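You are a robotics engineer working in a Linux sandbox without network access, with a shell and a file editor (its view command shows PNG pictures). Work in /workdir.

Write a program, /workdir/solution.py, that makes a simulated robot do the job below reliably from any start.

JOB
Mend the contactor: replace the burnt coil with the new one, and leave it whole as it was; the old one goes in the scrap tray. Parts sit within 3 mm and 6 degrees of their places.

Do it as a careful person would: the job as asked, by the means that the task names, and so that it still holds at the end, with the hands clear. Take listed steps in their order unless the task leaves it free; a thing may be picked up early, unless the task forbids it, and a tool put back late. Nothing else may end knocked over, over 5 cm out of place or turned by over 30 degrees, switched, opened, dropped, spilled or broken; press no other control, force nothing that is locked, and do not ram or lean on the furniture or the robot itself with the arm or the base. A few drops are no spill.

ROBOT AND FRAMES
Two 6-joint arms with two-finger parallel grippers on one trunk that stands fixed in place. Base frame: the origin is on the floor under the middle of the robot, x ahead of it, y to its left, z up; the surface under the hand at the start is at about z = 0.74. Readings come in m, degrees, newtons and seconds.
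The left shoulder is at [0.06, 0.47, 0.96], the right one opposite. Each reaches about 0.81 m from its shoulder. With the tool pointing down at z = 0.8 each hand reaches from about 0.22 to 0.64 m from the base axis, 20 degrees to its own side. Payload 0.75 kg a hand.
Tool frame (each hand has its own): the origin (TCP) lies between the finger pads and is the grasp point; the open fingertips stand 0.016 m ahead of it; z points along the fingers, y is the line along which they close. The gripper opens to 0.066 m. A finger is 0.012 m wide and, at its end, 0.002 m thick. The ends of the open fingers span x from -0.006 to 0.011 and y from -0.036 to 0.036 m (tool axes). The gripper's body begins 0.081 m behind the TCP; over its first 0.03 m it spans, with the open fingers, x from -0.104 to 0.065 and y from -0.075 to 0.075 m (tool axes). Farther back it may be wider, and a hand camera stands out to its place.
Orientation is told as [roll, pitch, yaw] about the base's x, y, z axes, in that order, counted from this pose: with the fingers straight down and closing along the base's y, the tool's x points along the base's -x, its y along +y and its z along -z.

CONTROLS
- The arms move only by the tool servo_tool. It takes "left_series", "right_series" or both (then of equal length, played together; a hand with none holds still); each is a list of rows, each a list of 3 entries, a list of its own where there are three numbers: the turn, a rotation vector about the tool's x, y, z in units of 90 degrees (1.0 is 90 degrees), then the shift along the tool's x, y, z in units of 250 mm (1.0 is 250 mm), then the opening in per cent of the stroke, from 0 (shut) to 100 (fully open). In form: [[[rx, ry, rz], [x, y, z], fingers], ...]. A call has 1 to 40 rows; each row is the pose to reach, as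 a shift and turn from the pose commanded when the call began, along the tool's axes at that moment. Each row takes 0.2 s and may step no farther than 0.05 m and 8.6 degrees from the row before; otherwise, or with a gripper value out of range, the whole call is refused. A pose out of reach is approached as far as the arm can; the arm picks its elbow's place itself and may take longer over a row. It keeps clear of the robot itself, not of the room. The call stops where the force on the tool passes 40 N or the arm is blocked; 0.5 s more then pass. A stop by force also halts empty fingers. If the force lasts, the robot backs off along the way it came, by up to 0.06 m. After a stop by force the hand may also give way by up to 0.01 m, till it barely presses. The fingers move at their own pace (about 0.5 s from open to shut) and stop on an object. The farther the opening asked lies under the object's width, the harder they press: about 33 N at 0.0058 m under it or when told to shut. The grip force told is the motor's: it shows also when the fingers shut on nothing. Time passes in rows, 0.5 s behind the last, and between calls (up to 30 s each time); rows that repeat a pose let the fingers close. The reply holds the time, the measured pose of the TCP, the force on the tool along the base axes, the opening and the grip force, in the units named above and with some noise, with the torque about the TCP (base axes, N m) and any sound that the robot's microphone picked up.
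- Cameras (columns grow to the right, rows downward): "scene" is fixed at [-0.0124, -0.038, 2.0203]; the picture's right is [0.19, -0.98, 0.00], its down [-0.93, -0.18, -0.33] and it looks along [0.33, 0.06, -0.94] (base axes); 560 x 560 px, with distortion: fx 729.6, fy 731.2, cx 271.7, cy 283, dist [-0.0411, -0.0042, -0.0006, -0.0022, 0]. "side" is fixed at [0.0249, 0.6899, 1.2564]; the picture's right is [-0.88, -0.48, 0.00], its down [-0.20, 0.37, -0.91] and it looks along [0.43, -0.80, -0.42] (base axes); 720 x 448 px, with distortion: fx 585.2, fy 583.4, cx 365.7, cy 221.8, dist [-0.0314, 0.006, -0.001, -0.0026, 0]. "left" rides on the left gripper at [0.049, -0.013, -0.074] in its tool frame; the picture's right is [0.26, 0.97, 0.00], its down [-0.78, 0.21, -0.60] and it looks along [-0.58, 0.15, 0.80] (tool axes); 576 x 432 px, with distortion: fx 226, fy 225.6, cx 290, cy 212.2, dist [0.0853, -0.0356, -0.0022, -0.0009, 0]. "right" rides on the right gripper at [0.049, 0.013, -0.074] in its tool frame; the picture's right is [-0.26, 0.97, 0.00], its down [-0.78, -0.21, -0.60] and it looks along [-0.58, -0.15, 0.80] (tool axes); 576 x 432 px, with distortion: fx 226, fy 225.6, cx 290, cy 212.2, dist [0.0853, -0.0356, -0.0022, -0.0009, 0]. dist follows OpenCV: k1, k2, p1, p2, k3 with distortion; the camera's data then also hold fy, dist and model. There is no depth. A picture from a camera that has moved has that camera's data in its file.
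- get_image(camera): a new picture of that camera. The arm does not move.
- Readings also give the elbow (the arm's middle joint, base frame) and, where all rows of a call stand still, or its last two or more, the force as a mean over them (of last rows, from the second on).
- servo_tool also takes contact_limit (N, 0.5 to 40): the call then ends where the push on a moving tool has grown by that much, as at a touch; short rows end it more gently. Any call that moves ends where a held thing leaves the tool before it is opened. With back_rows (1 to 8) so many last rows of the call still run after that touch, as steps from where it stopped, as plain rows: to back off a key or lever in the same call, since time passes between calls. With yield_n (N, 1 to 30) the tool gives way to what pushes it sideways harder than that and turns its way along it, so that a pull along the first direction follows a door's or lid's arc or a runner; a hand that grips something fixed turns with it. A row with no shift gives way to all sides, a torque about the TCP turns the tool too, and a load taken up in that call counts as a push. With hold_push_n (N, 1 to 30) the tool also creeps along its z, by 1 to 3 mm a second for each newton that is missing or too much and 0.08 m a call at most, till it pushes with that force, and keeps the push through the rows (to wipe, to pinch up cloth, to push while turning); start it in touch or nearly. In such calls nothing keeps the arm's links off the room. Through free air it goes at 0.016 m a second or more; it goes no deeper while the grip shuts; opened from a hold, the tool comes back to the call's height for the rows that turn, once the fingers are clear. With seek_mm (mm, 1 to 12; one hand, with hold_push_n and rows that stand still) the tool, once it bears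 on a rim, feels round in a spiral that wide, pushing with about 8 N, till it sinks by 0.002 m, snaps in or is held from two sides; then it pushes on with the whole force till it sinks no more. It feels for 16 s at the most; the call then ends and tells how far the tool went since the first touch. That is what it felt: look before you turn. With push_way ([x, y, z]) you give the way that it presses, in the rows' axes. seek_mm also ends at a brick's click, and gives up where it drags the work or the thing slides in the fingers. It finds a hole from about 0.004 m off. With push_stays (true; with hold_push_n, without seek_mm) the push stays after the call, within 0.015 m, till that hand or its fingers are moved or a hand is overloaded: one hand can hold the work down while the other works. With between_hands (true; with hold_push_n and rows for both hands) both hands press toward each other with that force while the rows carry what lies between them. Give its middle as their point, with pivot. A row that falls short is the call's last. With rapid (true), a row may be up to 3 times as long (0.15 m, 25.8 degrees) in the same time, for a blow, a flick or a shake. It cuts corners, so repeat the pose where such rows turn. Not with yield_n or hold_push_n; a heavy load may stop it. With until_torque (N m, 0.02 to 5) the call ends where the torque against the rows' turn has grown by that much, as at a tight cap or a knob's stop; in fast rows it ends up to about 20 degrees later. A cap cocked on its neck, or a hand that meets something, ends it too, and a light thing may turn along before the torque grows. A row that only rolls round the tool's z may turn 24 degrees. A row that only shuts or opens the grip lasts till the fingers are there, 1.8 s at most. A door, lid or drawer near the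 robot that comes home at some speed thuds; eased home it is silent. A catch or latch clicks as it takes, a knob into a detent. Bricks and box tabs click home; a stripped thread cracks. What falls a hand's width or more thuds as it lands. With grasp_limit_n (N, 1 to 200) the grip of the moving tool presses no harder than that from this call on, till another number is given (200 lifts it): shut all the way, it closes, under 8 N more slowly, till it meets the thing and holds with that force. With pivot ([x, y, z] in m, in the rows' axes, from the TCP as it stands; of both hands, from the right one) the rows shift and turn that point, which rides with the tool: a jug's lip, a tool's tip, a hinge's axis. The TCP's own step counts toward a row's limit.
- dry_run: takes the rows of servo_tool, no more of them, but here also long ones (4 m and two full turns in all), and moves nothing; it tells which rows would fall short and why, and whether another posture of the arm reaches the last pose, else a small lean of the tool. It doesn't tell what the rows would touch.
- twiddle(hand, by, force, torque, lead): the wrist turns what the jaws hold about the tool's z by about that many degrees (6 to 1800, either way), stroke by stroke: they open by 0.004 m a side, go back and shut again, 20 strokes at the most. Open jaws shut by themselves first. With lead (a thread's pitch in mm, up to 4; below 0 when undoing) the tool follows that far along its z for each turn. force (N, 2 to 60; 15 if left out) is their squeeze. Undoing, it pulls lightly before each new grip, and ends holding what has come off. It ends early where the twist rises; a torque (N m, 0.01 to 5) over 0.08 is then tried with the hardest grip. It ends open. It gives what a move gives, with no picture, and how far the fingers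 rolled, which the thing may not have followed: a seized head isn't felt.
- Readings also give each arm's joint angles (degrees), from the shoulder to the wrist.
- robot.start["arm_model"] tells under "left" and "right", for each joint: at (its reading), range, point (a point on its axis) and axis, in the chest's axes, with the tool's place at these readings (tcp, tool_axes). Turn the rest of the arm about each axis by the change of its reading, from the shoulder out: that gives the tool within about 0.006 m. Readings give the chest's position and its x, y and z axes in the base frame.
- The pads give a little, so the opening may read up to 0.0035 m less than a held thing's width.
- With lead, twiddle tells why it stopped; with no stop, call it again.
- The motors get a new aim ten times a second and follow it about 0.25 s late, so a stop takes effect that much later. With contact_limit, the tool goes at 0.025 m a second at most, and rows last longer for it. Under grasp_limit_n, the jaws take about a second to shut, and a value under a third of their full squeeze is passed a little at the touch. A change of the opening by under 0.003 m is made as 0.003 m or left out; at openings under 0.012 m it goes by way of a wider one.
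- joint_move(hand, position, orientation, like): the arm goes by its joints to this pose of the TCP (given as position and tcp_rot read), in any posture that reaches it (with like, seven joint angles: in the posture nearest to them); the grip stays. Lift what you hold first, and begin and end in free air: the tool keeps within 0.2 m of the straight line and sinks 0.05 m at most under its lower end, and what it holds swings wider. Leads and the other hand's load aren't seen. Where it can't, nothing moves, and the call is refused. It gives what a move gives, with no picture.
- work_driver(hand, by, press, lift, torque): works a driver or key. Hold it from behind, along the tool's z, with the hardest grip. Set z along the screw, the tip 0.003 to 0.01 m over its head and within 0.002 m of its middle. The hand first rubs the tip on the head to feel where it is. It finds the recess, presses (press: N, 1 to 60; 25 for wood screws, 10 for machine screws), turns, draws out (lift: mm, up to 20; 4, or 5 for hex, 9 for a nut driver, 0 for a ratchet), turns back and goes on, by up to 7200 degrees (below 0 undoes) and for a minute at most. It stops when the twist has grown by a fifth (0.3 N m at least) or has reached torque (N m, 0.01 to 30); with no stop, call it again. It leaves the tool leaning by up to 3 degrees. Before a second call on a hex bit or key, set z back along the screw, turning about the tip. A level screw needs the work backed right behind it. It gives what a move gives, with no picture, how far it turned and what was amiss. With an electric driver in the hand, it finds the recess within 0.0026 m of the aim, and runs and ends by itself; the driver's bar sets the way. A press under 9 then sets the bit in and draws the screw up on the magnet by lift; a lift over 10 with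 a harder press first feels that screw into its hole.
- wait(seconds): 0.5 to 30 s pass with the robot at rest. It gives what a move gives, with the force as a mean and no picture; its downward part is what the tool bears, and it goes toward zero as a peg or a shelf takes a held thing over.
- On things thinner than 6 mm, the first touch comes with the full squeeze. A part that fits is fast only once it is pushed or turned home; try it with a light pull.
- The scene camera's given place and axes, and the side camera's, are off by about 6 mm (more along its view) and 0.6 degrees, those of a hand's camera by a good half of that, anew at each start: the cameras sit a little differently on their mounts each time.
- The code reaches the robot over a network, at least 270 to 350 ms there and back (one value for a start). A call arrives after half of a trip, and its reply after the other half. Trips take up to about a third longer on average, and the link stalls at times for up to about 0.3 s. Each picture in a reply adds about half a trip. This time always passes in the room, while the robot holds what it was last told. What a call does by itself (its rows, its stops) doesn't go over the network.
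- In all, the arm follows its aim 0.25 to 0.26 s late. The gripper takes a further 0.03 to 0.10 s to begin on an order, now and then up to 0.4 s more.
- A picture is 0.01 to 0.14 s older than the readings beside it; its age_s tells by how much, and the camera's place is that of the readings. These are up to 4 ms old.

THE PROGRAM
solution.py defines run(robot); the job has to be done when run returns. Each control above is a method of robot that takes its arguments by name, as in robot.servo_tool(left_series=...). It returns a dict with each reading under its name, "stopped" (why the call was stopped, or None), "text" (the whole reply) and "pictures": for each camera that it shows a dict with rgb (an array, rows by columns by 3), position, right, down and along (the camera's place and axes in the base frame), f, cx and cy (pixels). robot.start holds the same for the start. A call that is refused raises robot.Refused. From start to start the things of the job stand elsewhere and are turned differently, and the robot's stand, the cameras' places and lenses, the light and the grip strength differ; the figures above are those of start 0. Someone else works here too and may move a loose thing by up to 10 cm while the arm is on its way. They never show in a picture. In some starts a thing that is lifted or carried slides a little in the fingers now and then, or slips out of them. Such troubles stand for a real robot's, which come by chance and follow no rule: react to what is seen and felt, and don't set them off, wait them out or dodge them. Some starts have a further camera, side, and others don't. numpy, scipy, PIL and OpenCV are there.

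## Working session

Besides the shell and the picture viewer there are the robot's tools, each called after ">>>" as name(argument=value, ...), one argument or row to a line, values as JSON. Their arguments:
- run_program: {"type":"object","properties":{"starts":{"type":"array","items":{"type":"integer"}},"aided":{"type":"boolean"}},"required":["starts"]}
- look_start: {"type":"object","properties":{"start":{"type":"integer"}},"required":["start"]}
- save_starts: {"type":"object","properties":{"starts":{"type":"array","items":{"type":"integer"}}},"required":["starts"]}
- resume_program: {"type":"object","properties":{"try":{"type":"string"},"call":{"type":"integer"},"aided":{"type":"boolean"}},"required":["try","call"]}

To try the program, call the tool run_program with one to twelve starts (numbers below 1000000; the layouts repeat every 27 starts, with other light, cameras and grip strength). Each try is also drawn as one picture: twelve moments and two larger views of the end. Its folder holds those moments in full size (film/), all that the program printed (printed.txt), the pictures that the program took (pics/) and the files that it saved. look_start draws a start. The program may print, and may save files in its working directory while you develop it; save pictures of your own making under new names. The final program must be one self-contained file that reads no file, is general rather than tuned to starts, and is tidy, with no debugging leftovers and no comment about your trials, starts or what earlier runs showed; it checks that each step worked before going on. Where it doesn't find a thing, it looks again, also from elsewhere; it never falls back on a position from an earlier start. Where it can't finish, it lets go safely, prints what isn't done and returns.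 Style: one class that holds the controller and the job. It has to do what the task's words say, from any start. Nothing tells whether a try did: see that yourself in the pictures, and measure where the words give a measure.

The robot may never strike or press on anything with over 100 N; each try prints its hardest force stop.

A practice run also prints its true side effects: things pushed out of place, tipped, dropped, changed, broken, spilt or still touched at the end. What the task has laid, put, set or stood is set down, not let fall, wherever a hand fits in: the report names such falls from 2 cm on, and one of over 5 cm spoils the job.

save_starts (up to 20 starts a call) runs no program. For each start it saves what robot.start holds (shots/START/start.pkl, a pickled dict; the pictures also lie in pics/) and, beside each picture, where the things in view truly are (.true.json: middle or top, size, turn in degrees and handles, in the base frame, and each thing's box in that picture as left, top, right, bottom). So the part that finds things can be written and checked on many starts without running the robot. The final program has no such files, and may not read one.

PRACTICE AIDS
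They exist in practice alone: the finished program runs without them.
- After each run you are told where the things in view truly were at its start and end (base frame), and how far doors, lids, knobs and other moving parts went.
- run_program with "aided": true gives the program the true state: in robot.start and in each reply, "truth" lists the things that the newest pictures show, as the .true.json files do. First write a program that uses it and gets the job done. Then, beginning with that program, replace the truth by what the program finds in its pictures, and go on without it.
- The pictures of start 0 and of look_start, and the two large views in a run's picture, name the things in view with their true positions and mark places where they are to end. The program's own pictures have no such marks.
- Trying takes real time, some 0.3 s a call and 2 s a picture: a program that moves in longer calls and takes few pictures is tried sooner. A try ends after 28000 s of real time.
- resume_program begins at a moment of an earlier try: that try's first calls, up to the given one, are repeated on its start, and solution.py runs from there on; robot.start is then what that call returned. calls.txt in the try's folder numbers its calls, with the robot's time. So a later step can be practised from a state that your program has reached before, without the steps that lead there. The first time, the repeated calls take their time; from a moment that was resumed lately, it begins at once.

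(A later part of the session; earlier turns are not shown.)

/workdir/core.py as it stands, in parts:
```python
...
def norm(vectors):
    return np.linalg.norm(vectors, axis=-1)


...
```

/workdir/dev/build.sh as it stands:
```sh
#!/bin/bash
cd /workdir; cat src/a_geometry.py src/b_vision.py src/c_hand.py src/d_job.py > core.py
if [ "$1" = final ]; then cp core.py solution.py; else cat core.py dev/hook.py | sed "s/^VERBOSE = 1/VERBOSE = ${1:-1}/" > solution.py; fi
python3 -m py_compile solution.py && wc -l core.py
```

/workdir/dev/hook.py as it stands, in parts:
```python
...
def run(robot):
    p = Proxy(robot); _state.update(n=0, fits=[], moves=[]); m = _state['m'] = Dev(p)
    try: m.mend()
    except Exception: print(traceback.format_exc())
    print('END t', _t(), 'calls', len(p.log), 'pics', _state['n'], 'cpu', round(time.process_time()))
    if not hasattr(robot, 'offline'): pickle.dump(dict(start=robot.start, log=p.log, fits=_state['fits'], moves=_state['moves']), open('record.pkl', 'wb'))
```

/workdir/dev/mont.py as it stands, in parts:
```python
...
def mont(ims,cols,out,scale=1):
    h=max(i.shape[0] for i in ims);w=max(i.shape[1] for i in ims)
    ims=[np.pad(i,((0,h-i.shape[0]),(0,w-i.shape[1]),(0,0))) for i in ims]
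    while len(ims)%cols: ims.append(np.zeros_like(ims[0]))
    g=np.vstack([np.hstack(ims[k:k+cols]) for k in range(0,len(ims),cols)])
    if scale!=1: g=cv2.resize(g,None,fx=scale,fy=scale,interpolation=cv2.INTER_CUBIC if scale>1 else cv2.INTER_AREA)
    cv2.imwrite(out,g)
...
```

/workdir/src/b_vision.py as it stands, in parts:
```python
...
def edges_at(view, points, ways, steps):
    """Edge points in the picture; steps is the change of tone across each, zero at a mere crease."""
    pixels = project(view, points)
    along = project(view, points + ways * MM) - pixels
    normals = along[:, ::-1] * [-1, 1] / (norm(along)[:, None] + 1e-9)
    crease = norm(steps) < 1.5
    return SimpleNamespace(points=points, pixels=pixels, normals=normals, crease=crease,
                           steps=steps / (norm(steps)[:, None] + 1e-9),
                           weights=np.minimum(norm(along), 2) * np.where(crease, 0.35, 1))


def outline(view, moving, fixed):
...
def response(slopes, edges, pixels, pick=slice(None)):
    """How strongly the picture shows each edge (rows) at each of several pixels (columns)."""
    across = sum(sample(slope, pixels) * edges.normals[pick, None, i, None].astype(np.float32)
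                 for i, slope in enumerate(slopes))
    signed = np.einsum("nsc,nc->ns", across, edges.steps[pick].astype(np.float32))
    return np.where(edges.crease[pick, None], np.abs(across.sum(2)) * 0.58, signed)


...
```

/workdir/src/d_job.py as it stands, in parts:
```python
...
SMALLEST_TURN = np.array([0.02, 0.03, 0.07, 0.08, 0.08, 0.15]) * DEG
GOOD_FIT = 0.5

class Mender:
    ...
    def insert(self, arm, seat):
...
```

```bash
cd /workdir && ls runs/008_start4/pics | head -80; ls runs/007_start4 | head -20; tail -5 runs/008_start4/printed.txt; head -20 runs/008_start4/calls.txt | cut -c1-200; find / -name record.pkl 2>/dev/null; cat runs/008_start4/pics/*right.json | head -60
```

```text
000_left.json
000_left.png
000_right.json
000_right.png
000_scene.json
000_scene.png
000_side.json
000_side.png
004_scene.json
004_scene.png
007_left.json
007_left.png
009_left.json
009_left.png
024_left.json
024_left.png
034_left.json
034_left.png
037_left.json
037_left.png
041_left.json
041_left.png
055_left.json
055_left.png
068_left.json
068_left.png
070_left.json
070_left.png
077_left.json
077_left.png
085_left.json
085_left.png
096_left.json
096_left.png
101_scene.json
101_scene.png
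103_left.json
103_left.png
107_left.json
107_left.png
115_left.json
115_left.png
126_left.json
126_left.png
130_right.json
130_right.png
133_right.json
133_right.png
145_right.json
145_right.png
159_right.json
159_right.png
163_left.json
163_left.png
166_left.json
166_left.png
179_left.json
179_left.png
182_left.json
182_left.png
188_left.json
188_left.png
194_left.json
194_left.png
211_left.json
211_left.png
213_left.json
213_left.png
218_scene.json
218_scene.png
220_left.json
220_left.png
224_scene.json
224_scene.png
226_left.json
226_left.png
230_scene.json
230_scene.png
232_left.json
232_left.png
calls.txt
film
film.png
pics
printed.txt
snap_000_right_g100.pkl
snap_001_right_g75.pkl
snap_002_right_g50.pkl
snap_003_right_g25.pkl
snap_004_right_g0.pkl
snap_005_left_hover.pkl
snap_006_left_g100.pkl
snap_007_left_g75.pkl
snap_008_left_g50.pkl
snap_009_left_g25.pkl
snap_010_left_g0.pkl
snap_011_left_touch.pkl
snap_012_left_touch.pkl
snap_013_left_touch.pkl
solution.py
Moving the armature: the armature is not where it was expected.
     mv t=390 n=4 z=111.1 e=[ 2.5 -2.5  4. ] want=[ 0.   -4.14 -1.33  1.17  5.32 -1.71] miss=[-0.12 -0.44 -0.32 -0.25 -0.06  0.63] F=[-1.7, 0.2, -9.9]
Not done: armature to seat, carrier to seat, cover to seat
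     mv t=395 n=15 z=241.3 e=[ 0.26 -1.32  1.29] want=[ 22.31 -22.93  -0.71  13.38  25.46 -76.75] miss=[ 0.02 -0.45  0.18 -0.43 -0.37  0.  ] F=[3.2, -0.4, -8.6]
END t 394.8 calls 226 pics 44 cpu 36
1 3.3 s servo_tool
2 7.7 s servo_tool
3 8.0 s get_image
4 19.1 s servo_tool
5 19.4 s get_image
6 22.4 s servo_tool
7 22.8 s get_image
8 25.2 s servo_tool
9 26.4 s servo_tool
10 27.6 s servo_tool
11 28.8 s servo_tool
12 29.9 s servo_tool
13 30.9 s servo_tool
14 32.0 s servo_tool
15 33.0 s servo_tool
16 34.1 s servo_tool
17 35.5 s servo_tool
18 39.5 s servo_tool
19 39.8 s get_image
20 41.3 s servo_tool
{"position": [0.2943, -0.0739, 1.0472], "right": [0.2553, 0.9668, -0.012], "down": [0.7801, -0.1986, 0.5933], "along": [0.5712, -0.1608, -0.8049], "f": 226.0, "cx": 290.0, "cy": 212.2, "fy": 225.6, "dist": [0.0853, -0.0356, -0.0022, -0.0009, 0], "model": "radial", "age_s": 0.034}{"position": [0.2249, -0.0838, 0.8965], "right": [-0.0812, 0.9966, 0.0157], "down": [0.7554, 0.0512, 0.6532], "along": [0.6502, 0.0649, -0.7569], "f": 226.0, "cx": 290.0, "cy": 212.2, "fy": 225.6, "dist": [0.0853, -0.0356, -0.0022, -0.0009, 0], "model": "radial", "age_s": 0.041}{"position": [0.2289, -0.0885, 0.8646], "right": [-0.0356, 0.9986, 0.0377], "down": [0.743, 0.0012, 0.6693], "along": [0.6684, 0.0517, -0.742], "f": 226.0, "cx": 290.0, "cy": 212.2, "fy": 225.6, "dist": [0.0853, -0.0356, -0.0022, -0.0009, 0], "model": "radial", "age_s": 0.039}{"position": [0.395, -0.148, 0.8514], "right": [-0.5099, 0.8592, 0.0433], "down": [0.6538, 0.3544, 0.6685], "along": [0.559, 0.3692, -0.7424], "f": 226.0, "cx": 290.0, "cy": 212.2, "fy": 225.6, "dist": [0.0853, -0.0356, -0.0022, -0.0009, 0], "model": "radial", "age_s": 0.048}{"position": [0.4082, -0.1482, 0.8857], "right": [-0.4668, 0.8823, 0.0616], "down": [0.6628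, 0.3029, 0.6849], "along": [0.5856, 0.3604, -0.726], "f": 226.0, "cx": 290.0, "cy": 212.2, "fy": 225.6, "dist": [0.0853, -0.0356, -0.0022, -0.0009, 0], "model": "radial", "age_s": 0.049}
```

```bash
cd /workdir && cat dev/mont.py && python3 -c "
import cv2,sys
sys.path.insert(0,'dev')
from mont import mont
ims=[cv2.resize(cv2.imread(f'runs/008_start4/pics/{n}_left.png')[100:400,130:470],None,fx=2.4,fy=2.4,interpolation=cv2.INTER_CUBIC) for n in ('096','213','068','055')]
mont(ims,2,'pics/m.png')"
```

```text
import sys,cv2,numpy as np
def mont(ims,cols,out,scale=1):
    h=max(i.shape[0] for i in ims);w=max(i.shape[1] for i in ims)
    ims=[np.pad(i,((0,h-i.shape[0]),(0,w-i.shape[1]),(0,0))) for i in ims]
    while len(ims)%cols: ims.append(np.zeros_like(ims[0]))
    g=np.vstack([np.hstack(ims[k:k+cols]) for k in range(0,len(ims),cols)])
    if scale!=1: g=cv2.resize(g,None,fx=scale,fy=scale,interpolation=cv2.INTER_CUBIC if scale>1 else cv2.INTER_AREA)
    cv2.imwrite(out,g)
if __name__=='__main__':
    mont([cv2.imread(f) for f in sys.argv[3:]],int(sys.argv[1]),'/workdir/pics/m.png',float(sys.argv[2]))
```

View /workdir/pics/m.png

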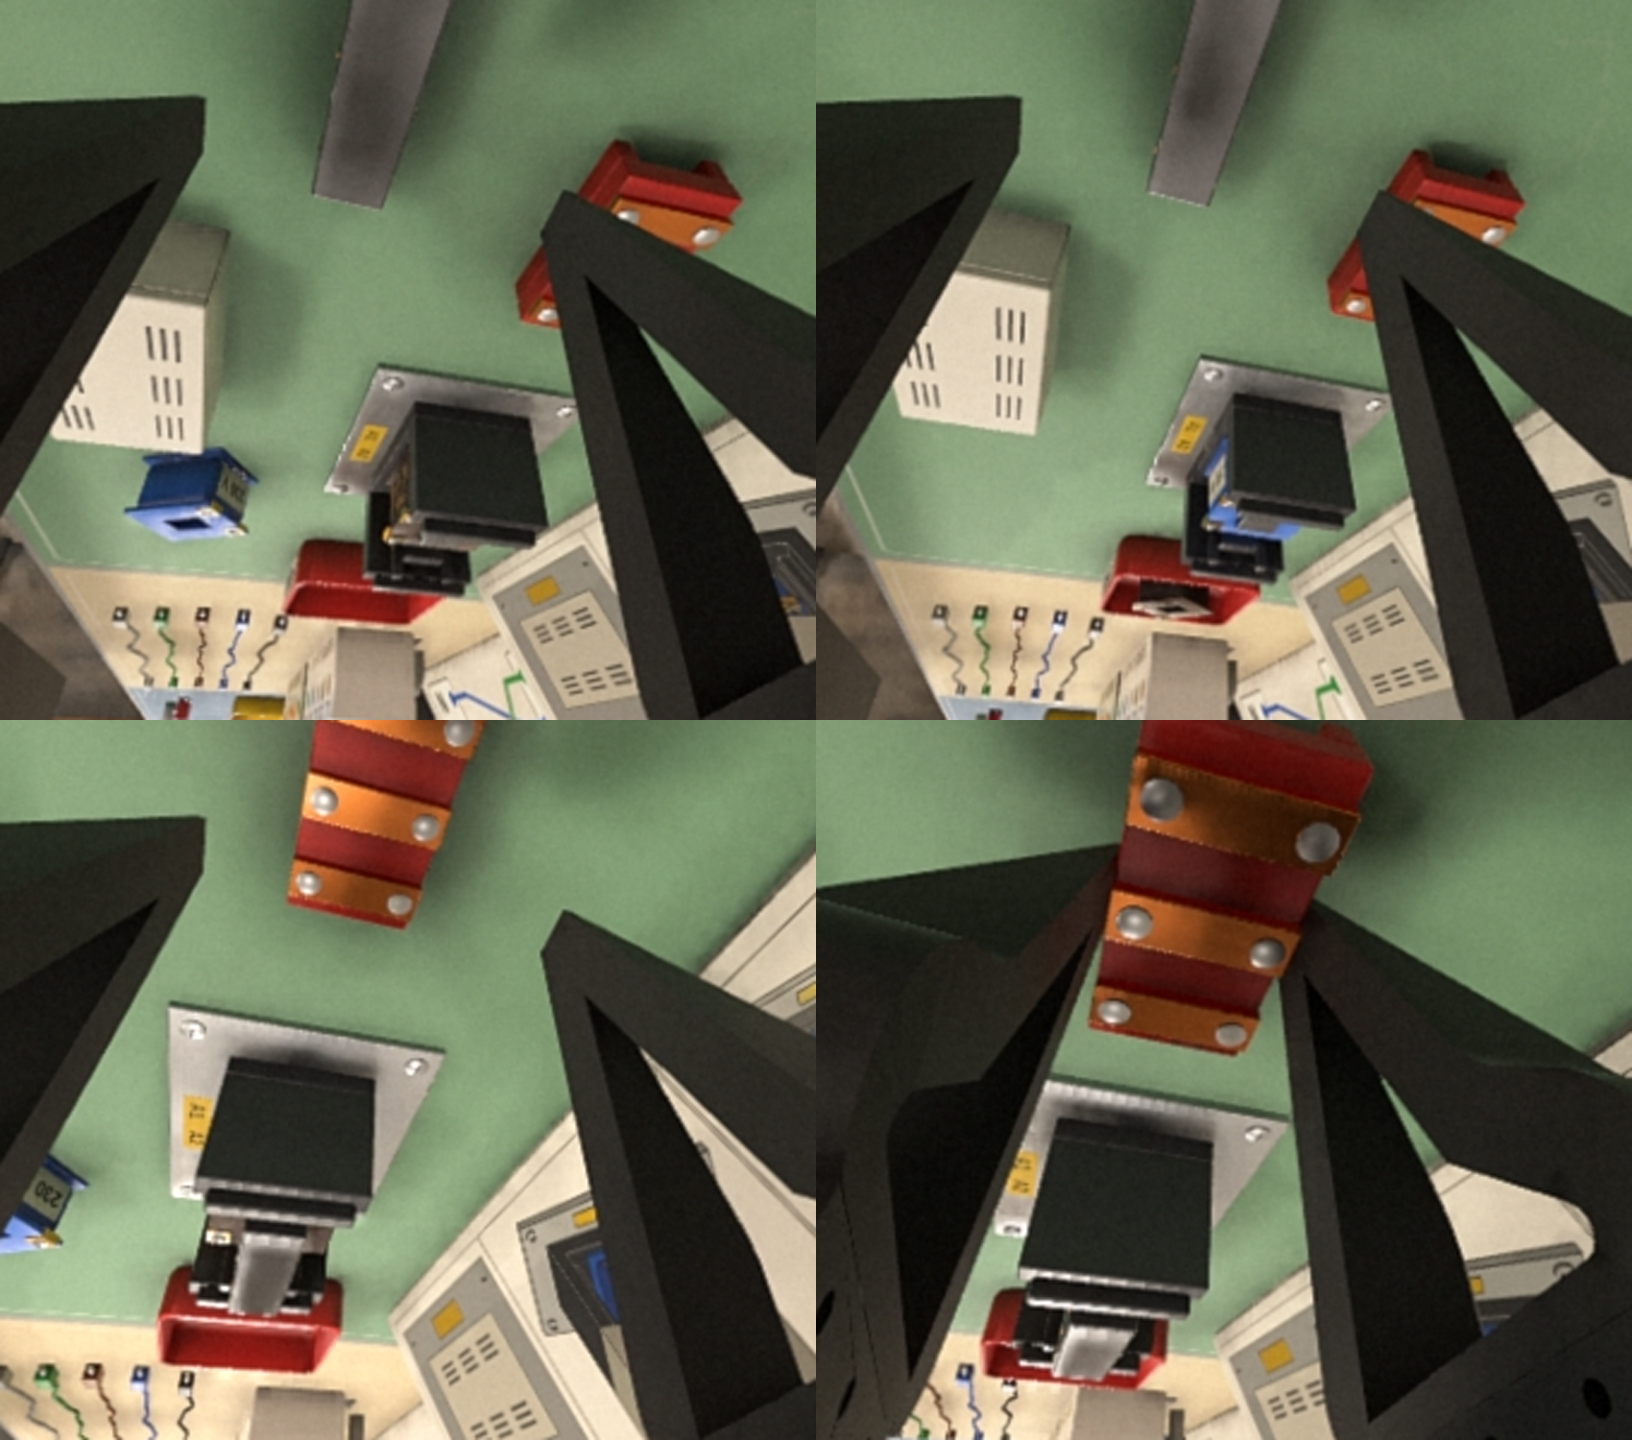

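```bash
cd /workdir && python3 - <<'E'
import re
p='src/b_vision.py';s=open(p).read()
s=s.replace('''    crease = norm(steps) < 1.5
    return SimpleNamespace(points=points, pixels=pixels, normals=normals, crease=crease,
                           steps=steps / (norm(steps)[:, None] + 1e-9),
''','''    crease = norm(steps) < 1.5
    hues = steps - steps.mean(1, keepdims=True)  # these hold under any shade or glare
    steps = np.stack([steps, np.where(norm(hues)[:, None] > 0.8, hues, steps)], 1)
    return SimpleNamespace(points=points, pixels=pixels, normals=normals, crease=crease,
                           steps=(steps / (norm(steps)[..., None] + 1e-9)).astype(np.float32),
''')
s=s.replace('''    signed = np.einsum("nsc,nc->ns", across, edges.steps[pick].astype(np.float32))
''','''    signed = (across @ np.swapaxes(edges.steps[pick], 1, 2)).max(2)
''')
open(p,'w').write(s)
p='dev/hook.py';s=open(p).read()
s=s.replace("if not hasattr(robot, 'offline'): pickle.dump","if type(robot).__name__ != 'Offline': pickle.dump")
open(p,'w').write(s)
E
sed -i 's/^GOOD_FIT = 0.5/GOOD_FIT = 0.45/' src/d_job.py; dev/build.sh 2; python3 dev/v1.py | tail -28
```

```text
1074 core.py
tray 5 954 [0.06 0.06 0.01]
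 0 | 0.74  397     5   -18   0.0 | 0.62  203     5   -16   1.6 | 0.70  152     4   -19  -0.0 6.7
 1 | 0.71  397    -9    24  -0.5 | 0.53  206    -8    17  -0.5 | 0.63  160   -10    21  -1.1 6.7
 2 | 0.84  374     4    17  -0.1 | 0.26  254   -12    20  39.9 | 0.96  196     5    16  -0.5 5.8
 3 | 0.93  416    12     7   0.7 | 0.55  285    12     6   0.7 | 0.90  180    12     5   0.3 6.0
 4 | 0.69  403    -8     3   0.0 | 0.43  174   306    78  -0.7 | 0.84  144    -7     3  -3.2 6.1
 5 | 0.59  364     6    16   0.1 | 0.56  261     6    17   0.4 | 0.89  165     5    16   0.8 6.1
 6 | 0.72  326    11     6   0.2 | 0.38  255    14     5   1.0 | 0.93  168    10     6  -0.2 5.9
 7 | 0.92  375    -4   -10   0.0 | 0.38  233    -2    -8   0.0 | 0.95  143    -4    -9   0.3 6.8
 8 | 0.64  389    -6   -16   0.0 | 0.49  192   -11   -17  -1.2 | 0.83  145    -7   -15   0.7 5.7
 9 | 0.63  468     8   -13   0.5 | 0.47  238     7   -11   0.0 | 0.86  160     8   -14   0.5 5.6
10 | 0.73  469     9    15   0.9 | 0.47  218     8    14  -3.7 | 0.84  151     9    12   1.8 5.7
11 | 0.70  384     5   -17  -0.7 | 0.57  201     3   -16  -0.4 | 0.84  125     3   -16  -0.8 6.1
12 | 0.73  411    -7    -3  -0.3 | 0.50  245    -7    -0   2.5 | 0.89  145    -9    -2  -0.7 5.9
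13 | 0.75  394    -4     7   0.5 | 0.74  240    -5     9   0.9 | 0.74  164    -3     6   0.0 6.0
14 | 0.33  279   -16   -15 -89.0 | 0.42  235    -5    11   0.4 | 0.90  162    -2     5   0.3 6.2
15 | 0.37  473    -2   -18   0.0 | 0.51  264    -1    -1  -0.8 | 0.88  153    -1    -5  -0.3 6.2
16 | 0.59  432    -3    -8  -0.4 | 0.49  226    -4    -7   3.8 | 0.87  163    -5    -8  -0.1 5.5
17 | 0.71  501    -3     2   0.0 | 0.50  237    -5     1   1.1 | 0.94  174    -5     2  -0.1 5.0
18 | 0.72  415    -2    -9   0.4 | 0.38  216     1   -10   0.4 | 0.86  154    -1    -9  -0.1 6.4
19 | 0.77  424     6     5   0.7 | 0.63  226    11     5   1.0 | 0.89  135     6     7   0.1 6.4
20 | 0.60  422    -0    -4   0.4 | 0.25  197   -43    21  43.1 | 0.91  138     0    -3   0.9 5.6
21 | 0.70  368    -6    16  -0.7 | 0.31  263   -17    21  -1.4 | 0.90  184    -7    18  -0.8 5.5
22 | 0.75  333     5    -3  -1.2 | 0.35  240     4    -2  -1.3 | 0.75  142     1    -3  -0.2 4.7
23 | 0.77  344     3     0  -0.6 | 0.32  122   344    81 -10.5 | 0.87  204     4     2  -1.1 5.5
24 | 0.52  438    -0    -5   0.1 | 0.34  224     0    -5   5.8 | 0.85  177    -0    -4  -1.2 6.4
25 | 0.72  442     6    -1  -0.3 | 0.43  206     1     4   4.5 | 0.89  136     4    -2  -0.1 6.2
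26 | 0.65  449    -5    -7   0.3 | 0.35  225    -5    -4   0.7 | 0.80  149    -3    -7  -0.3 5.4
```

>>> run_program(
  starts=[4,0],
)

```text
start 4: the program ran to its end; ended at 517 s after 360 calls; force stops 0; side effects: none; picture: runs/009_start4/film.png
truly, at the start (base frame, m): new coil middle [0.329, 0.031, 0.755], turned 119.0 degrees; arc cover middle [0.45, 0.095, 0.809], turned -90.0 degrees; burnt coil middle [0.45, 0.095, 0.767], turned -90.0 degrees; scrap tray top [0.455, -0.12, 0.744], turned -90.0 degrees; scrap tray middle [0.455, -0.12, 0.755], turned -90.0 degrees; brown plug middle [0.335, -0.321, 0.746], turned -90.0 degrees; blue plug middle [0.375, -0.321, 0.746], turned -90.0 degrees; green plug middle [0.295, -0.333, 0.746], turned -90.0 degrees; leaflet middle [0.654, 0.085, 0.873], turned -92.0 degrees; black plug middle [0.415, -0.333, 0.746], turned -90.0 degrees; grey plug middle [0.255, -0.345, 0.746], turned -90.0 degrees
truly, at the end (base frame, m): new coil middle [0.45, 0.095, 0.767], turned -90.0 degrees; arc cover middle [0.45, 0.095, 0.81], turned -90.0 degrees; burnt coil middle [0.454, -0.12, 0.759], turned -45.0 degrees; scrap tray top [0.455, -0.12, 0.744], turned -90.0 degrees; green plug middle [0.295, -0.333, 0.746], turned -90.0 degrees; grey plug middle [0.255, -0.345, 0.746], turned -90.0 degrees; brown plug middle [0.335, -0.321, 0.746], turned -90.0 degrees; blue plug middle [0.375, -0.321, 0.746], turned -90.0 degrees; black plug middle [0.415, -0.333, 0.746], turned -90.0 degrees; wiring chart middle [0.749, -0.42, 0.873], turned -90.0 degrees; scrap tray middle [0.455, -0.12, 0.755], turned -90.0 degrees
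e=[ 0.22  0.57 -3.5 ] want=[ 0.09 -0.41  0.77 -0.09 -0.63  0.01] miss=[ 0.09  0.1   0.56 -0.12 -0.89 -0.01] F=[18.2, -15.9, -4.6]
     mv t=494 n=1 z=89.8 e=[-0.88  1.67 -1.07] want=[-0.09 -0.15 -0.59  0.13  0.98  0.  ] miss=[ 0.01 -0.18  0.55  0.18 -0.26  0.03] F=[3.4, -2.7, -9.3]
   fit p60 ['cover'] s=0.92 n=724 u=0.3 d=[-0.04 -0.14  0.1 ] r=[0.44 0.09 0.06]
   fit p60 ['base', 'new coil', 'armature', 'carrier'] s=0.84 n=333 u=0.9 d=[ 0.07  0.28 -0.59] r=[-0.29 -0.01  0.06]
     mv t=497 n=1 z=89.2 e=[-0.66  0.64 -1.39] want=[ 0.26 -0.17  0.37 -0.81 -0.78  0.58] miss=[-0.12  0.01  0.24  0.38 -0.16 -0.09] F=[17.8, -15.8, -4.1]
     mv t=498 n=1 z=89.7 e=[-0.36  0.34  0.5 ] want=[ 0.12  0.11 -0.17 -0.39 -0.03  0.11] miss=[ 0.12 -0.18  0.26 -0.34 -0.13 -0.02] F=[-13.5, 11.3, 1.1]
     mv t=499 n=1 z=91.2 e=[ 0.24 -1.06  1.5 ] want=[-0.12  0.14 -0.28  0.35  0.19  0.01] miss=[-0.11 -0.1  -0.12  0.11  0.    0.01] F=[-15.4, 13.1, -0.3]
     mv t=500 n=1 z=89.4 e=[-1.76  0.74 -1.19] want=[ 0.11  0.02  0.08 -0.1   0.12 -0.02] miss=[-0.05  0.13 -0.   -0.    0.44 -0.06] F=[2.2, -1.8, 3.2]
     mv t=501 n=1 z=88.1 e=[ 0.34  0.34 -1.3 ] want=[ 0.05 -0.02  0.06 -0.01 -0.6   0.08] miss=[ 0.04  0.04  0.2   0.01 -0.36  0.25] F=[4.2, -3.5, 5.0]
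   fit p61 ['cover'] s=0.91 n=721 u=0.3 d=[ 0.04  0.11 -0.17] r=[-0.42 -0.08 -0.05]
   fit p61 ['base', 'new coil', 'armature', 'carrier'] s=0.85 n=346 u=0.6 d=[ 0.05 -0.02  0.89] r=[ 0.02 -0.05 -0.05]
  t=501 lined up [0.38 0.33 5.47] [-0.5  -0.17 -0.18]
     mv t=503 n=1 z=85.1 e=[ 0.16 -0.52  0.99] want=[-0.19  0.56 -0.44  0.35  0.27 -0.52] miss=[-0.13  0.02 -0.27  0.29  0.26  0.19] F=[-17.7, 14.9, 1.7]
     mv t=504 n=2 z=83.8 e=[ 0.16 -0.62  2.79] want=[ 0.13  0.25  0.4  -0.32 -0.67 -0.13] miss=[-0.14 -0.13 -0.35  0.31  0.49  0.04] F=[4.3, -4.4, 9.7]
  t=504 descend touch=True e=[ 0.16 -0.62  5.88] F=[4.3, -4.4, 9.7]
     mv t=509 n=4 z=124.5 e=[ 1.2 -1.4  2.7] want=[ 0.   -3.03 -2.19  0.26  5.19 -0.65] miss=[ 0.02 -0.23 -0.09 -0.18 -0.26  0.37] F=[-0.2, 0.7, -8.1]
   fit p62 ['base', 'new coil', 'armature', 'carrier', 'cover'] s=0.93 n=1054 u=0.7 d=[-0.79  0.54 -1.04] r=[ 0.05  0.17 -0.19]
   fit p62 ['cover'] s=0.96 n=737 u=0.7 d=[-0.08 -0.11  0.07] r=[0.87 0.38 0.08]
  t=510 SEATED? cover [-0.08 -0.36  1.87] [ 1.08  0.22 -0.27]
     mv t=517 n=18 z=239.3 e=[-3.45 -2.14 -0.69] want=[ 40.46 -49.78  48.34   5.62   6.15 -51.61] miss=[-0.19 -1.02  1.13 -0.35 -0.72  0.  ] F=[13.8, -0.6, 0.5]
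END t 516.6 calls 360 pics 63 cpu 58

start 0: the program ran to its end; ended at 649 s after 478 calls; force stops 0; side effects: none; picture: runs/009_start0/film.png
truly, at the start (base frame, m): new coil middle [0.405, -0.106, 0.755], turned -133.0 degrees; arc cover middle [0.45, 0.095, 0.809], turned -90.0 degrees; burnt coil middle [0.45, 0.095, 0.767], turned -90.0 degrees; scrap tray top [0.329, 0.059, 0.744], turned 97.0 degrees; scrap tray middle [0.329, 0.059, 0.755], turned 97.0 degrees; brown plug middle [0.335, -0.321, 0.746], turned -90.0 degrees; blue plug middle [0.375, -0.321, 0.746], turned -90.0 degrees; green plug middle [0.295, -0.333, 0.746], turned -90.0 degrees; black plug middle [0.415, -0.333, 0.746], turned -90.0 degrees; grey plug middle [0.255, -0.345, 0.746], turned -90.0 degrees; leaflet middle [0.699, 0.05, 0.873], turned -98.0 degrees
truly, at the end (base frame, m): new coil middle [0.451, 0.095, 0.767], turned -90.0 degrees; arc cover middle [0.45, 0.095, 0.81], turned -90.0 degrees; burnt coil middle [0.329, 0.058, 0.759], turned -53.0 degrees; scrap tray top [0.329, 0.059, 0.744], turned 97.0 degrees; green plug middle [0.295, -0.333, 0.746], turned -90.0 degrees; grey plug middle [0.255, -0.345, 0.746], turned -90.0 degrees; brown plug middle [0.335, -0.321, 0.746], turned -90.0 degrees; blue plug middle [0.375, -0.321, 0.746], turned -90.0 degrees; black plug middle [0.415, -0.333, 0.746], turned -90.0 degrees; wiring chart middle [0.749, -0.42, 0.873], turned -90.0 degrees
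0.4, 2.1]
   fit p83 ['cover'] s=0.87 n=705 u=0.2 d=[-0.05  0.15  0.06] r=[-0.15  0.12 -0.02]
   fit p83 ['base', 'new coil', 'armature', 'carrier'] s=0.84 n=281 u=0.7 d=[-0.76  0.64  0.34] r=[-0.    0.1   0.01]
  t=622 lined up [ 0.27 -0.18  6.68] [0.17 0.28 0.09]
     mv t=625 n=1 z=84.4 e=[ 0.19  0.73 -0.92] want=[-0.02  0.01  0.74 -0.01 -1.06  0.19] miss=[ 0.03  0.02  0.14  0.12 -0.16  0.39] F=[9.4, -7.1, 11.6]
     mv t=626 n=1 z=84.2 e=[0.29 0.33 2.46] want=[-0.03  0.3   0.01 -0.15 -0.3  -0.31] miss=[ 0.04 -0.36  0.16  0.04 -0.01  0.29] F=[0.9, 1.2, 9.9]
  t=626 descend touch=True e=[0.29 0.33 6.05] F=[0.9, 1.2, 9.9]
     mv t=630 n=4 z=122.3 e=[-0.9  1.3  1.4] want=[ 0.   -3.1  -2.1   0.32  5.14 -0.78] miss=[ 0.07 -0.37  0.4  -0.06  0.04 -0.1 ] F=[-2.5, 1.6, -9.6]
   fit p84 ['base', 'new coil', 'armature', 'carrier', 'cover'] s=0.92 n=993 u=0.9 d=[-0.48 -0.74 -1.01] r=[-0.13  0.   -0.36]
   fit p84 ['cover'] s=0.95 n=697 u=0.4 d=[-0.11  0.01  0.06] r=[0.27 0.42 0.01]
  t=631 SEATED? cover [0.16 0.21 2.39] [ 0.05  0.21 -0.27]
t=631 PLAN cover->seat left final=True from [454.98  98.   824.56] lean 5 span 0.535 roll 53 to [454.61  97.82 822.15] lean 5 span 0.534 roll 53
     mv t=635 n=3 z=145.1 e=[0.94 0.98 0.66] want=[-0.05 -0.85 -2.63  0.59  4.13 -0.43] miss=[ 0.08  0.   -0.15  0.2   0.19 -0.29] F=[-2.5, 1.2, -9.1]
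   fit p85 ['cover'] s=0.97 n=646 u=0.6 d=[-0.25  0.35  0.06] r=[ 0.4  0.1 -0.1]
     mv t=638 n=4 z=113.8 e=[-0.45 -1.66 -0.6 ] want=[-0.42  2.61  1.37 -0.09 -3.7   0.44] miss=[-0.28 -0.02  0.14  0.27 -0.45  0.34] F=[5.5, -4.1, 6.0]
     mv t=639 n=1 z=111.8 e=[-0.15  0.64 -2.  ] want=[ 0.28  0.06 -0.1  -0.28  0.36 -0.33] miss=[ 0.18  0.43 -0.37 -0.35  0.5   0.21] F=[-18.4, 13.7, -0.1]
   fit p86 ['base', 'new coil', 'armature', 'carrier', 'cover'] s=0.90 n=1078 u=0.7 d=[ 0.43 -0.21  0.32] r=[-0.41 -0.19  0.03]
     mv t=641 n=2 z=108.8 e=[ 0.31 -0.05  3.21] want=[-0.06 -0.12  1.46  0.06 -2.28  0.17] miss=[ 0.04 -0.46  0.2  -0.08 -0.11  0.29] F=[20.6, -15.6, -3.3]
  t=641 descend touch=True e=[ 0.31 -0.05 21.25] F=[20.6, -15.6, -3.3]
Moving the cover: the fingers met something beside the cover.
     mv t=644 n=4 z=140.6 e=[-0.4  0.6  1.8] want=[ 0.   -2.14 -2.15  0.21  4.26 -0.58] miss=[-0.03 -0.28  0.14  0.16  0.11 -0.2 ] F=[-2.1, 2.9, -9.6]
     mv t=649 n=19 z=238.8 e=[-0.1  -1.42 -1.2 ] want=[ 44.91 -50.15  50.64   6.06   4.34 -47.33] miss=[ 0.47 -0.62  0.82 -1.07 -1.15  0.85] F=[14.8, 0.9, 1.0]
END t 648.9 calls 478 pics 87 cpu 81
```

```bash
cd /workdir; ls -la runs/009_start4 runs/009_start0; grep -v "mv t" runs/009_start4/printed.txt | cut -c1-170 | sed -n '58,200p'
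```

```text
runs/009_start0:
total 39156
drwxr-xr-x  4 agent agent     4096 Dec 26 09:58 .
drwxr-xr-x 10 agent agent     4096 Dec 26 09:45 ..
-rw-r--r--  1 agent agent    10737 Jan  1  1970 calls.txt
drwxr-xr-x  2 agent agent     4096 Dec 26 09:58 film
-rw-r--r--  1 agent agent  1046030 Jan  1  1970 film.png
drwxr-xr-x  2 agent agent     4096 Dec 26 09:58 pics
-rw-r--r--  1 agent agent    72766 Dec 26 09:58 printed.txt
-rw-r--r--  1 agent agent 38882680 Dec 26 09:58 record.pkl
-rw-r--r--  1 agent agent    57208 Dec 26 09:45 solution.py

runs/009_start4:
total 31096
drwxr-xr-x  4 agent agent     4096 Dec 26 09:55 .
drwxr-xr-x 10 agent agent     4096 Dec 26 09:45 ..
-rw-r--r--  1 agent agent     8047 Jan  1  1970 calls.txt
drwxr-xr-x  2 agent agent     4096 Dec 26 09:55 film
-rw-r--r--  1 agent agent  1097757 Jan  1  1970 film.png
drwxr-xr-x  2 agent agent     4096 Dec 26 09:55 pics
-rw-r--r--  1 agent agent    53551 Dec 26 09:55 printed.txt
-rw-r--r--  1 agent agent 30595025 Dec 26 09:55 record.pkl
-rw-r--r--  1 agent agent    57208 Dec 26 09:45 solution.py
   fit p22 ['burnt coil'] s=0.87 n=358 u=0.2 d=[-0.39  0.11 -0.11] r=[ 0.01 -0.15 -0.11]
  t=201 descend touch=False e=[ 0.08  0.96 -0.16] F=[-7.7, -11.8, 4.5]
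  t=208 grip 45.2 F=[-7.2, -12.0, 4.0] skew=[-1.34  0.26  0.  ] off=[-4.15  6.41  0.29]
   fit p23 ['burnt coil'] s=0.73 n=311 u=1.3 d=[ 0.73 -0.35  0.09] r=[ 0.24 -0.17 -0.04]
   fit p23 ['tray'] s=0.66 n=370 u=1.2 d=[ 6.75  0.73 -0.66] r=[ 1.11  0.91 -2.76]
  t=218 descend touch=True e=[ 0.04  0.49 20.84] F=[-6.4, -7.4, 8.5]
   fit p24 ['burnt coil'] s=0.81 n=345 u=0.8 d=[ 0.91 -0.64  0.36] r=[-0.6  -0.23  0.04]
t=224 PLAN new coil->seat left final=True from [324.15  29.96 769.71] lean -5 span 0.531 roll 8 to [442.14 102.61 781.71] lean -5 span 0.519 roll -129
   fit p25 ['new coil'] s=0.87 n=362 u=1.4 d=[-1.21  4.71  2.99] r=[-0.12  1.01  4.04]
   fit p26 ['new coil'] s=0.83 n=340 u=0.3 d=[ 0.37 -0.5  -0.35] r=[0.11 0.06 0.24]
  t=244 descend touch=False e=[-0.99  1.17 -4.27] F=[2.8, -3.0, 5.5]
  t=251 grip 47.3 F=[0.7, -0.8, 6.2] skew=[-1.04 -2.5   1.54] off=[-8.64  1.87 -0.16]
   fit p27 ['new coil'] s=0.92 n=294 u=0.9 d=[ 0.47 -0.02 -0.05] r=[ 0.26  0.13 -0.13]
   fit p27 ['base'] s=0.85 n=417 u=0.8 d=[ 0.31  2.88 -2.37] r=[-0.91 -0.27  0.19]
   fit p28 ['new coil'] s=0.91 n=292 u=0.2 d=[0.04 0.04 0.13] r=[ 0.15 -0.06  0.07]
   fit p28 ['base'] s=0.85 n=500 u=0.5 d=[ 0.19 -0.27 -0.03] r=[0.3  0.01 0.17]
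   fit p29 ['new coil'] s=0.90 n=292 u=0.3 d=[-0.05  0.04 -0.17] r=[ 0.01  0.15 -0.06]
   fit p29 ['base'] s=0.81 n=511 u=0.5 d=[-0.26  0.54  0.16] r=[ 0.02 -0.01  0.08]
   fit p30 ['new coil'] s=0.88 n=294 u=0.1 d=[ 0.   -0.01  0.03] r=[ 0.09  0.06 -0.02]
   fit p30 ['base'] s=0.85 n=539 u=0.6 d=[0.  0.1 0.5] r=[0.2  0.   0.08]
  t=271 lined up [ 0.18 -0.04 36.17] [-0.05 -0.16  0.05]
  t=275 descend touch=True e=[ 0.9  -0.91 36.17] F=[8.6, -7.5, 13.0]
   fit p31 ['new coil'] s=0.92 n=292 u=0.1 d=[-0.   -0.07 -0.  ] r=[-0.25  0.03  0.04]
   fit p31 ['base'] s=0.86 n=462 u=0.7 d=[-0.22 -0.08 -0.97] r=[-0.14  0.05  0.  ]
   fit p32 ['new coil'] s=0.91 n=292 u=0.1 d=[0.   0.06 0.11] r=[ 0.25 -0.03  0.03]
   fit p32 ['base'] s=0.85 n=534 u=1.1 d=[ 0.04 -0.21  1.51] r=[ 0.03  0.   -0.04]
   fit p33 ['new coil'] s=0.90 n=292 u=0.1 d=[ 0.    0.   -0.08] r=[-0.02  0.05 -0.04]
   fit p33 ['base'] s=0.84 n=531 u=0.9 d=[-0.02 -0.35 -1.13] r=[ 0.02 -0.09  0.02]
  t=285 lined up [-0.08 -0.06 37.62] [-0.17  0.03  0.09]
  t=298 descend touch=True e=[ 1.03 -0.17  5.2 ] F=[6.0, -3.9, 15.4]
   fit p34 ['base', 'new coil'] s=0.86 n=1111 u=0.3 d=[0.01 0.13 0.21] r=[-0.09 -0.   -0.1 ]
   fit p34 ['new coil'] s=0.99 n=318 u=0.3 d=[-0.01 -0.21  0.23] r=[ 0.21 -0.23 -0.01]
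  t=305 SEATED? new coil [ 0.77 -0.46  1.55] [-0.06  0.01 -0.05]
t=305 PLAN armature->seat left final=True from [364.86 300.91 764.16] lean 10 span 0.333 roll 82 to [442.15  99.22 810.16] lean 10 span 0.511 roll 55
   fit p35 ['armature'] s=0.50 n=174 u=0.7 d=[ 1.48 -4.67  0.71] r=[ 0.43 -0.14 -0.33]
   fit p36 ['armature'] s=0.63 n=190 u=1.2 d=[-4.76  2.1   0.34] r=[-0.03  0.05 -0.97]
   fit p37 ['armature'] s=0.66 n=198 u=0.5 d=[-0.03 -0.09 -0.41] r=[-0.12 -0.18  0.05]
  t=325 descend touch=False e=[-0.73  0.07 -0.41] F=[3.6, -1.9, 4.8]
  t=332 grip 19.5 F=[-3.9, 2.3, 3.7] skew=[-0.75 -1.92  1.12] off=[-8.32 -1.65  1.25]
   fit p38 ['armature'] s=0.51 n=118 u=2.5 d=[1.26 1.2  1.61] r=[ 1.31  0.01 -0.42]
   fit p38 ['base', 'new coil'] s=0.84 n=626 u=0.6 d=[-0.29 -2.63 -0.31] r=[-1.37  0.01 -0.31]
   fit p39 ['armature'] s=0.65 n=112 u=1.4 d=[ 0.78 -0.42 -0.73] r=[-0.55 -0.19  0.04]
   fit p39 ['base', 'new coil'] s=0.77 n=642 u=0.5 d=[ 0.44 -0.57  0.32] r=[ 0.23 -0.   -0.01]
   fit p40 ['armature'] s=0.87 n=117 u=1.4 d=[ 0.57 -0.19 -0.79] r=[-1.37 -0.02  0.47]
   fit p40 ['base', 'new coil'] s=0.81 n=661 u=0.3 d=[-0.23  0.   -0.28] r=[-0.   -0.02 -0.01]
   fit p41 ['armature'] s=0.94 n=123 u=0.8 d=[ 0.14 -0.15 -0.94] r=[-1.4  -0.15  0.1 ]
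   fit p41 ['base', 'new coil'] s=0.81 n=674 u=0.4 d=[-0.13  0.34 -0.  ] r=[-0.16  0.11  0.02]
   fit p42 ['armature'] s=0.85 n=138 u=0.1 d=[ 0.02  0.   -0.08] r=[-0.18 -0.02  0.06]
   fit p42 ['base', 'new coil'] s=0.82 n=628 u=0.6 d=[ 0.17  0.42 -0.51] r=[ 0.22  0.11 -0.  ]
   fit p43 ['armature'] s=0.89 n=126 u=0.2 d=[ 0.07 -0.07 -0.13] r=[-0.19 -0.06 -0.03]
   fit p43 ['base', 'new coil'] s=0.79 n=657 u=0.8 d=[-0.34 -0.61  0.01] r=[ 0.19 -0.16 -0.14]
   fit p44 ['armature'] s=0.89 n=125 u=0.1 d=[-0.06 -0.03  0.03] r=[ 0.11 -0.01  0.05]
   fit p44 ['base', 'new coil'] s=0.79 n=639 u=0.6 d=[0.36 0.38 0.3 ] r=[-0.08  0.01  0.14]
   fit p45 ['armature'] s=0.94 n=118 u=0.1 d=[0.01 0.04 0.03] r=[ 0.02 -0.03 -0.03]
   fit p45 ['base', 'new coil'] s=0.82 n=668 u=0.6 d=[-0.   -0.    0.47] r=[-0.23 -0.02 -0.01]
   fit p46 ['armature'] s=0.91 n=120 u=0.1 d=[-0.01 -0.05 -0.04] r=[-0.07 -0.02  0.05]
   fit p46 ['base', 'new coil'] s=0.81 n=672 u=0.2 d=[-0.11  0.04 -0.11] r=[-0.07  0.07 -0.02]
  t=385 lined up [ 0.19 -0.02 15.26] [-0.03 -0.17 -0.07]
  t=390 descend touch=True e=[ 0.52 -1.21  3.56] F=[2.6, -2.9, 8.4]
   fit p47 ['base', 'new coil', 'armature'] s=0.88 n=980 u=0.4 d=[-0.19  0.21 -0.45] r=[ 0.12  0.12 -0.09]
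   fit p47 ['armature'] s=0.96 n=152 u=0.6 d=[-0.07  0.04  0.46] r=[ 0.25  0.74 -0.1 ]
  t=397 SEATED? armature [ 0.33 -1.23 -0.18] [ 0.02  0.77 -0.3 ]
t=397 PLAN carrier->seat left final=True from [440.15 260.17 764.16] lean 10 span 0.419 roll 78 to [442.15  99.22 816.66] lean 10 span 0.512 roll 56
   fit p48 ['carrier'] s=0.67 n=358 u=0.4 d=[ 0.74 -1.71  1.64] r=[ 0.28 -0.16  0.09]
   fit p49 ['carrier'] s=0.69 n=412 u=0.8 d=[ 0.55  1.36 -1.5 ] r=[ 0.01 -0.07  0.25]
  t=411 descend touch=False e=[ 1.02 -1.92  0.08] F=[-11.8, 5.6, 4.1]
  t=418 grip 31.2 F=[-6.7, 1.8, 4.8] skew=[ 0.12 -1.93  1.53] off=[-8.29 -0.47  1.74]
   fit p50 ['carrier'] s=0.59 n=361 u=1.8 d=[ 0.99 -0.48  0.59] r=[-0.77  0.04 -0.3 ]
   fit p50 ['base', 'new coil', 'armature'] s=0.80 n=586 u=0.2 d=[-0.44 -0.66  0.27] r=[-0.5   0.14  0.03]
   fit p51 ['carrier'] s=0.57 n=361 u=0.3 d=[ 0.13 -0.23 -0.27] r=[-0.24  0.1   0.03]
   fit p51 ['base', 'new coil', 'armature'] s=0.81 n=593 u=0.4 d=[ 0.08 -0.02 -0.37] r=[0.04 0.05 0.19]
  t=426 lined up [ 0.1   0.09 14.65] [ 0.04  0.35 -0.09]
  t=433 descend touch=True e=[ 1.04 -1.23  4.65] F=[-3.0, 2.7, 8.1]
   fit p52 ['base', 'new coil', 'armature', 'carrier'] s=0.75 n=1078 u=0.4 d=[0.11 0.21 0.  ] r=[-0.12 -0.15 -0.15]
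   fit p52 ['carrier'] s=0.64 n=396 u=0.6 d=[-0.17  0.33  0.31] r=[ 0.52 -0.01 -0.13]
  t=439 SEATED? carrier [ 0.89 -1.08  0.86] [ 0.36 -0.06 -0.17]
t=439 PLAN cover->seat left final=True from [303.16 199.53 770.15] lean 5 span 0.351 roll 55 to [442.09 119.63 822.15] lean 5 span 0.511 roll 54
   fit p53 ['cover'] s=1.00 n=711 u=0.6 d=[-0.74  0.96  0.93] r=[1.12 0.56 0.14]
   fit p54 ['cover'] s=1.00 n=791 u=0.3 d=[-0.26  0.56 -0.4 ] r=[-0.08 -0.02  0.08]
  t=454 descend touch=False e=[-0.2  -0.1   0.83] F=[2.0, -2.7, 5.5]
  t=460 grip 55.0 F=[1.2, -2.7, 8.2] skew=[-0.34 -2.5   1.48] off=[-8.02 -0.73  0.88]
   fit p55 ['cover'] s=0.90 n=728 u=0.6 d=[0.31 0.11 0.05] r=[-0.2  -0.22  0.  ]
   fit p55 ['base', 'new coil', 'armature', 'carrier'] s=0.85 n=342 u=0.5 d=[ 0.57 -1.51 -0.72] r=[-1.02 -0.33  0.48]
   fit p56 ['cover'] s=0.91 n=726 u=0.2 d=[0.01 0.03 0.02] r=[ 0.2  -0.05  0.06]
   fit p56 ['base', 'new coil', 'armature', 'carrier'] s=0.88 n=323 u=0.6 d=[ 0.77 -0.37  0.83] r=[-0.02 -0.08  0.14]
   fit p57 ['cover'] s=0.91 n=722 u=0.1 d=[-0.01  0.09 -0.04] r=[-0.18  0.01 -0.03]
   fit p57 ['base', 'new coil', 'armature', 'carrier'] s=0.88 n=348 u=0.4 d=[ 0.1  -0.22 -0.43] r=[-0.09  0.04  0.04]
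   fit p58 ['cover'] s=0.91 n=721 u=0.1 d=[ 0.   -0.07  0.02] r=[ 0.14  0.02 -0.  ]
   fit p58 ['base', 'new coil', 'armature', 'carrier'] s=0.87 n=339 u=0.4 d=[-0.16  0.56  0.06] r=[ 0.06  0.03 -0.  ]
   fit p59 ['cover'] s=0.92 n=720 u=0.1 d=[-0.02  0.06  0.02] r=[-0.06  0.04 -0.02]
   fit p59 ['base', 'new coil', 'armature', 'carrier'] s=0.87 n=336 u=0.4 d=[ 0.03 -0.46  0.28] r=[-0.03 -0.06 -0.02]
   fit p60 ['cover'] s=0.92 n=724 u=0.3 d=[-0.04 -0.14  0.1 ] r=[0.44 0.09 0.06]
   fit p60 ['base', 'new coil', 'armature', 'carrier'] s=0.84 n=333 u=0.9 d=[ 0.07  0.28 -0.59] r=[-0.29 -0.01  0.06]
   fit p61 ['cover'] s=0.91 n=721 u=0.3 d=[ 0.04  0.11 -0.17] r=[-0.42 -0.08 -0.05]
   fit p61 ['base', 'new coil', 'armature', 'carrier'] s=0.85 n=346 u=0.6 d=[ 0.05 -0.02  0.89] r=[ 0.02 -0.05 -0.05]
  t=501 lined up [0.38 0.33 5.47] [-0.5  -0.17 -0.18]
  t=504 descend touch=True e=[ 0.16 -0.62  5.88] F=[4.3, -4.4, 9.7]
   fit p62 ['base', 'new coil', 'armature', 'carrier', 'cover'] s=0.93 n=1054 u=0.7 d=[-0.79  0.54 -1.04] r=[ 0.05  0.17 -0.19]
   fit p62 ['cover'] s=0.96 n=737 u=0.7 d=[-0.08 -0.11  0.07] r=[0.87 0.38 0.08]
  t=510 SEATED? cover [-0.08 -0.36  1.87] [ 1.08  0.22 -0.27]
END t 516.6 calls 360 pics 63 cpu 58
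```

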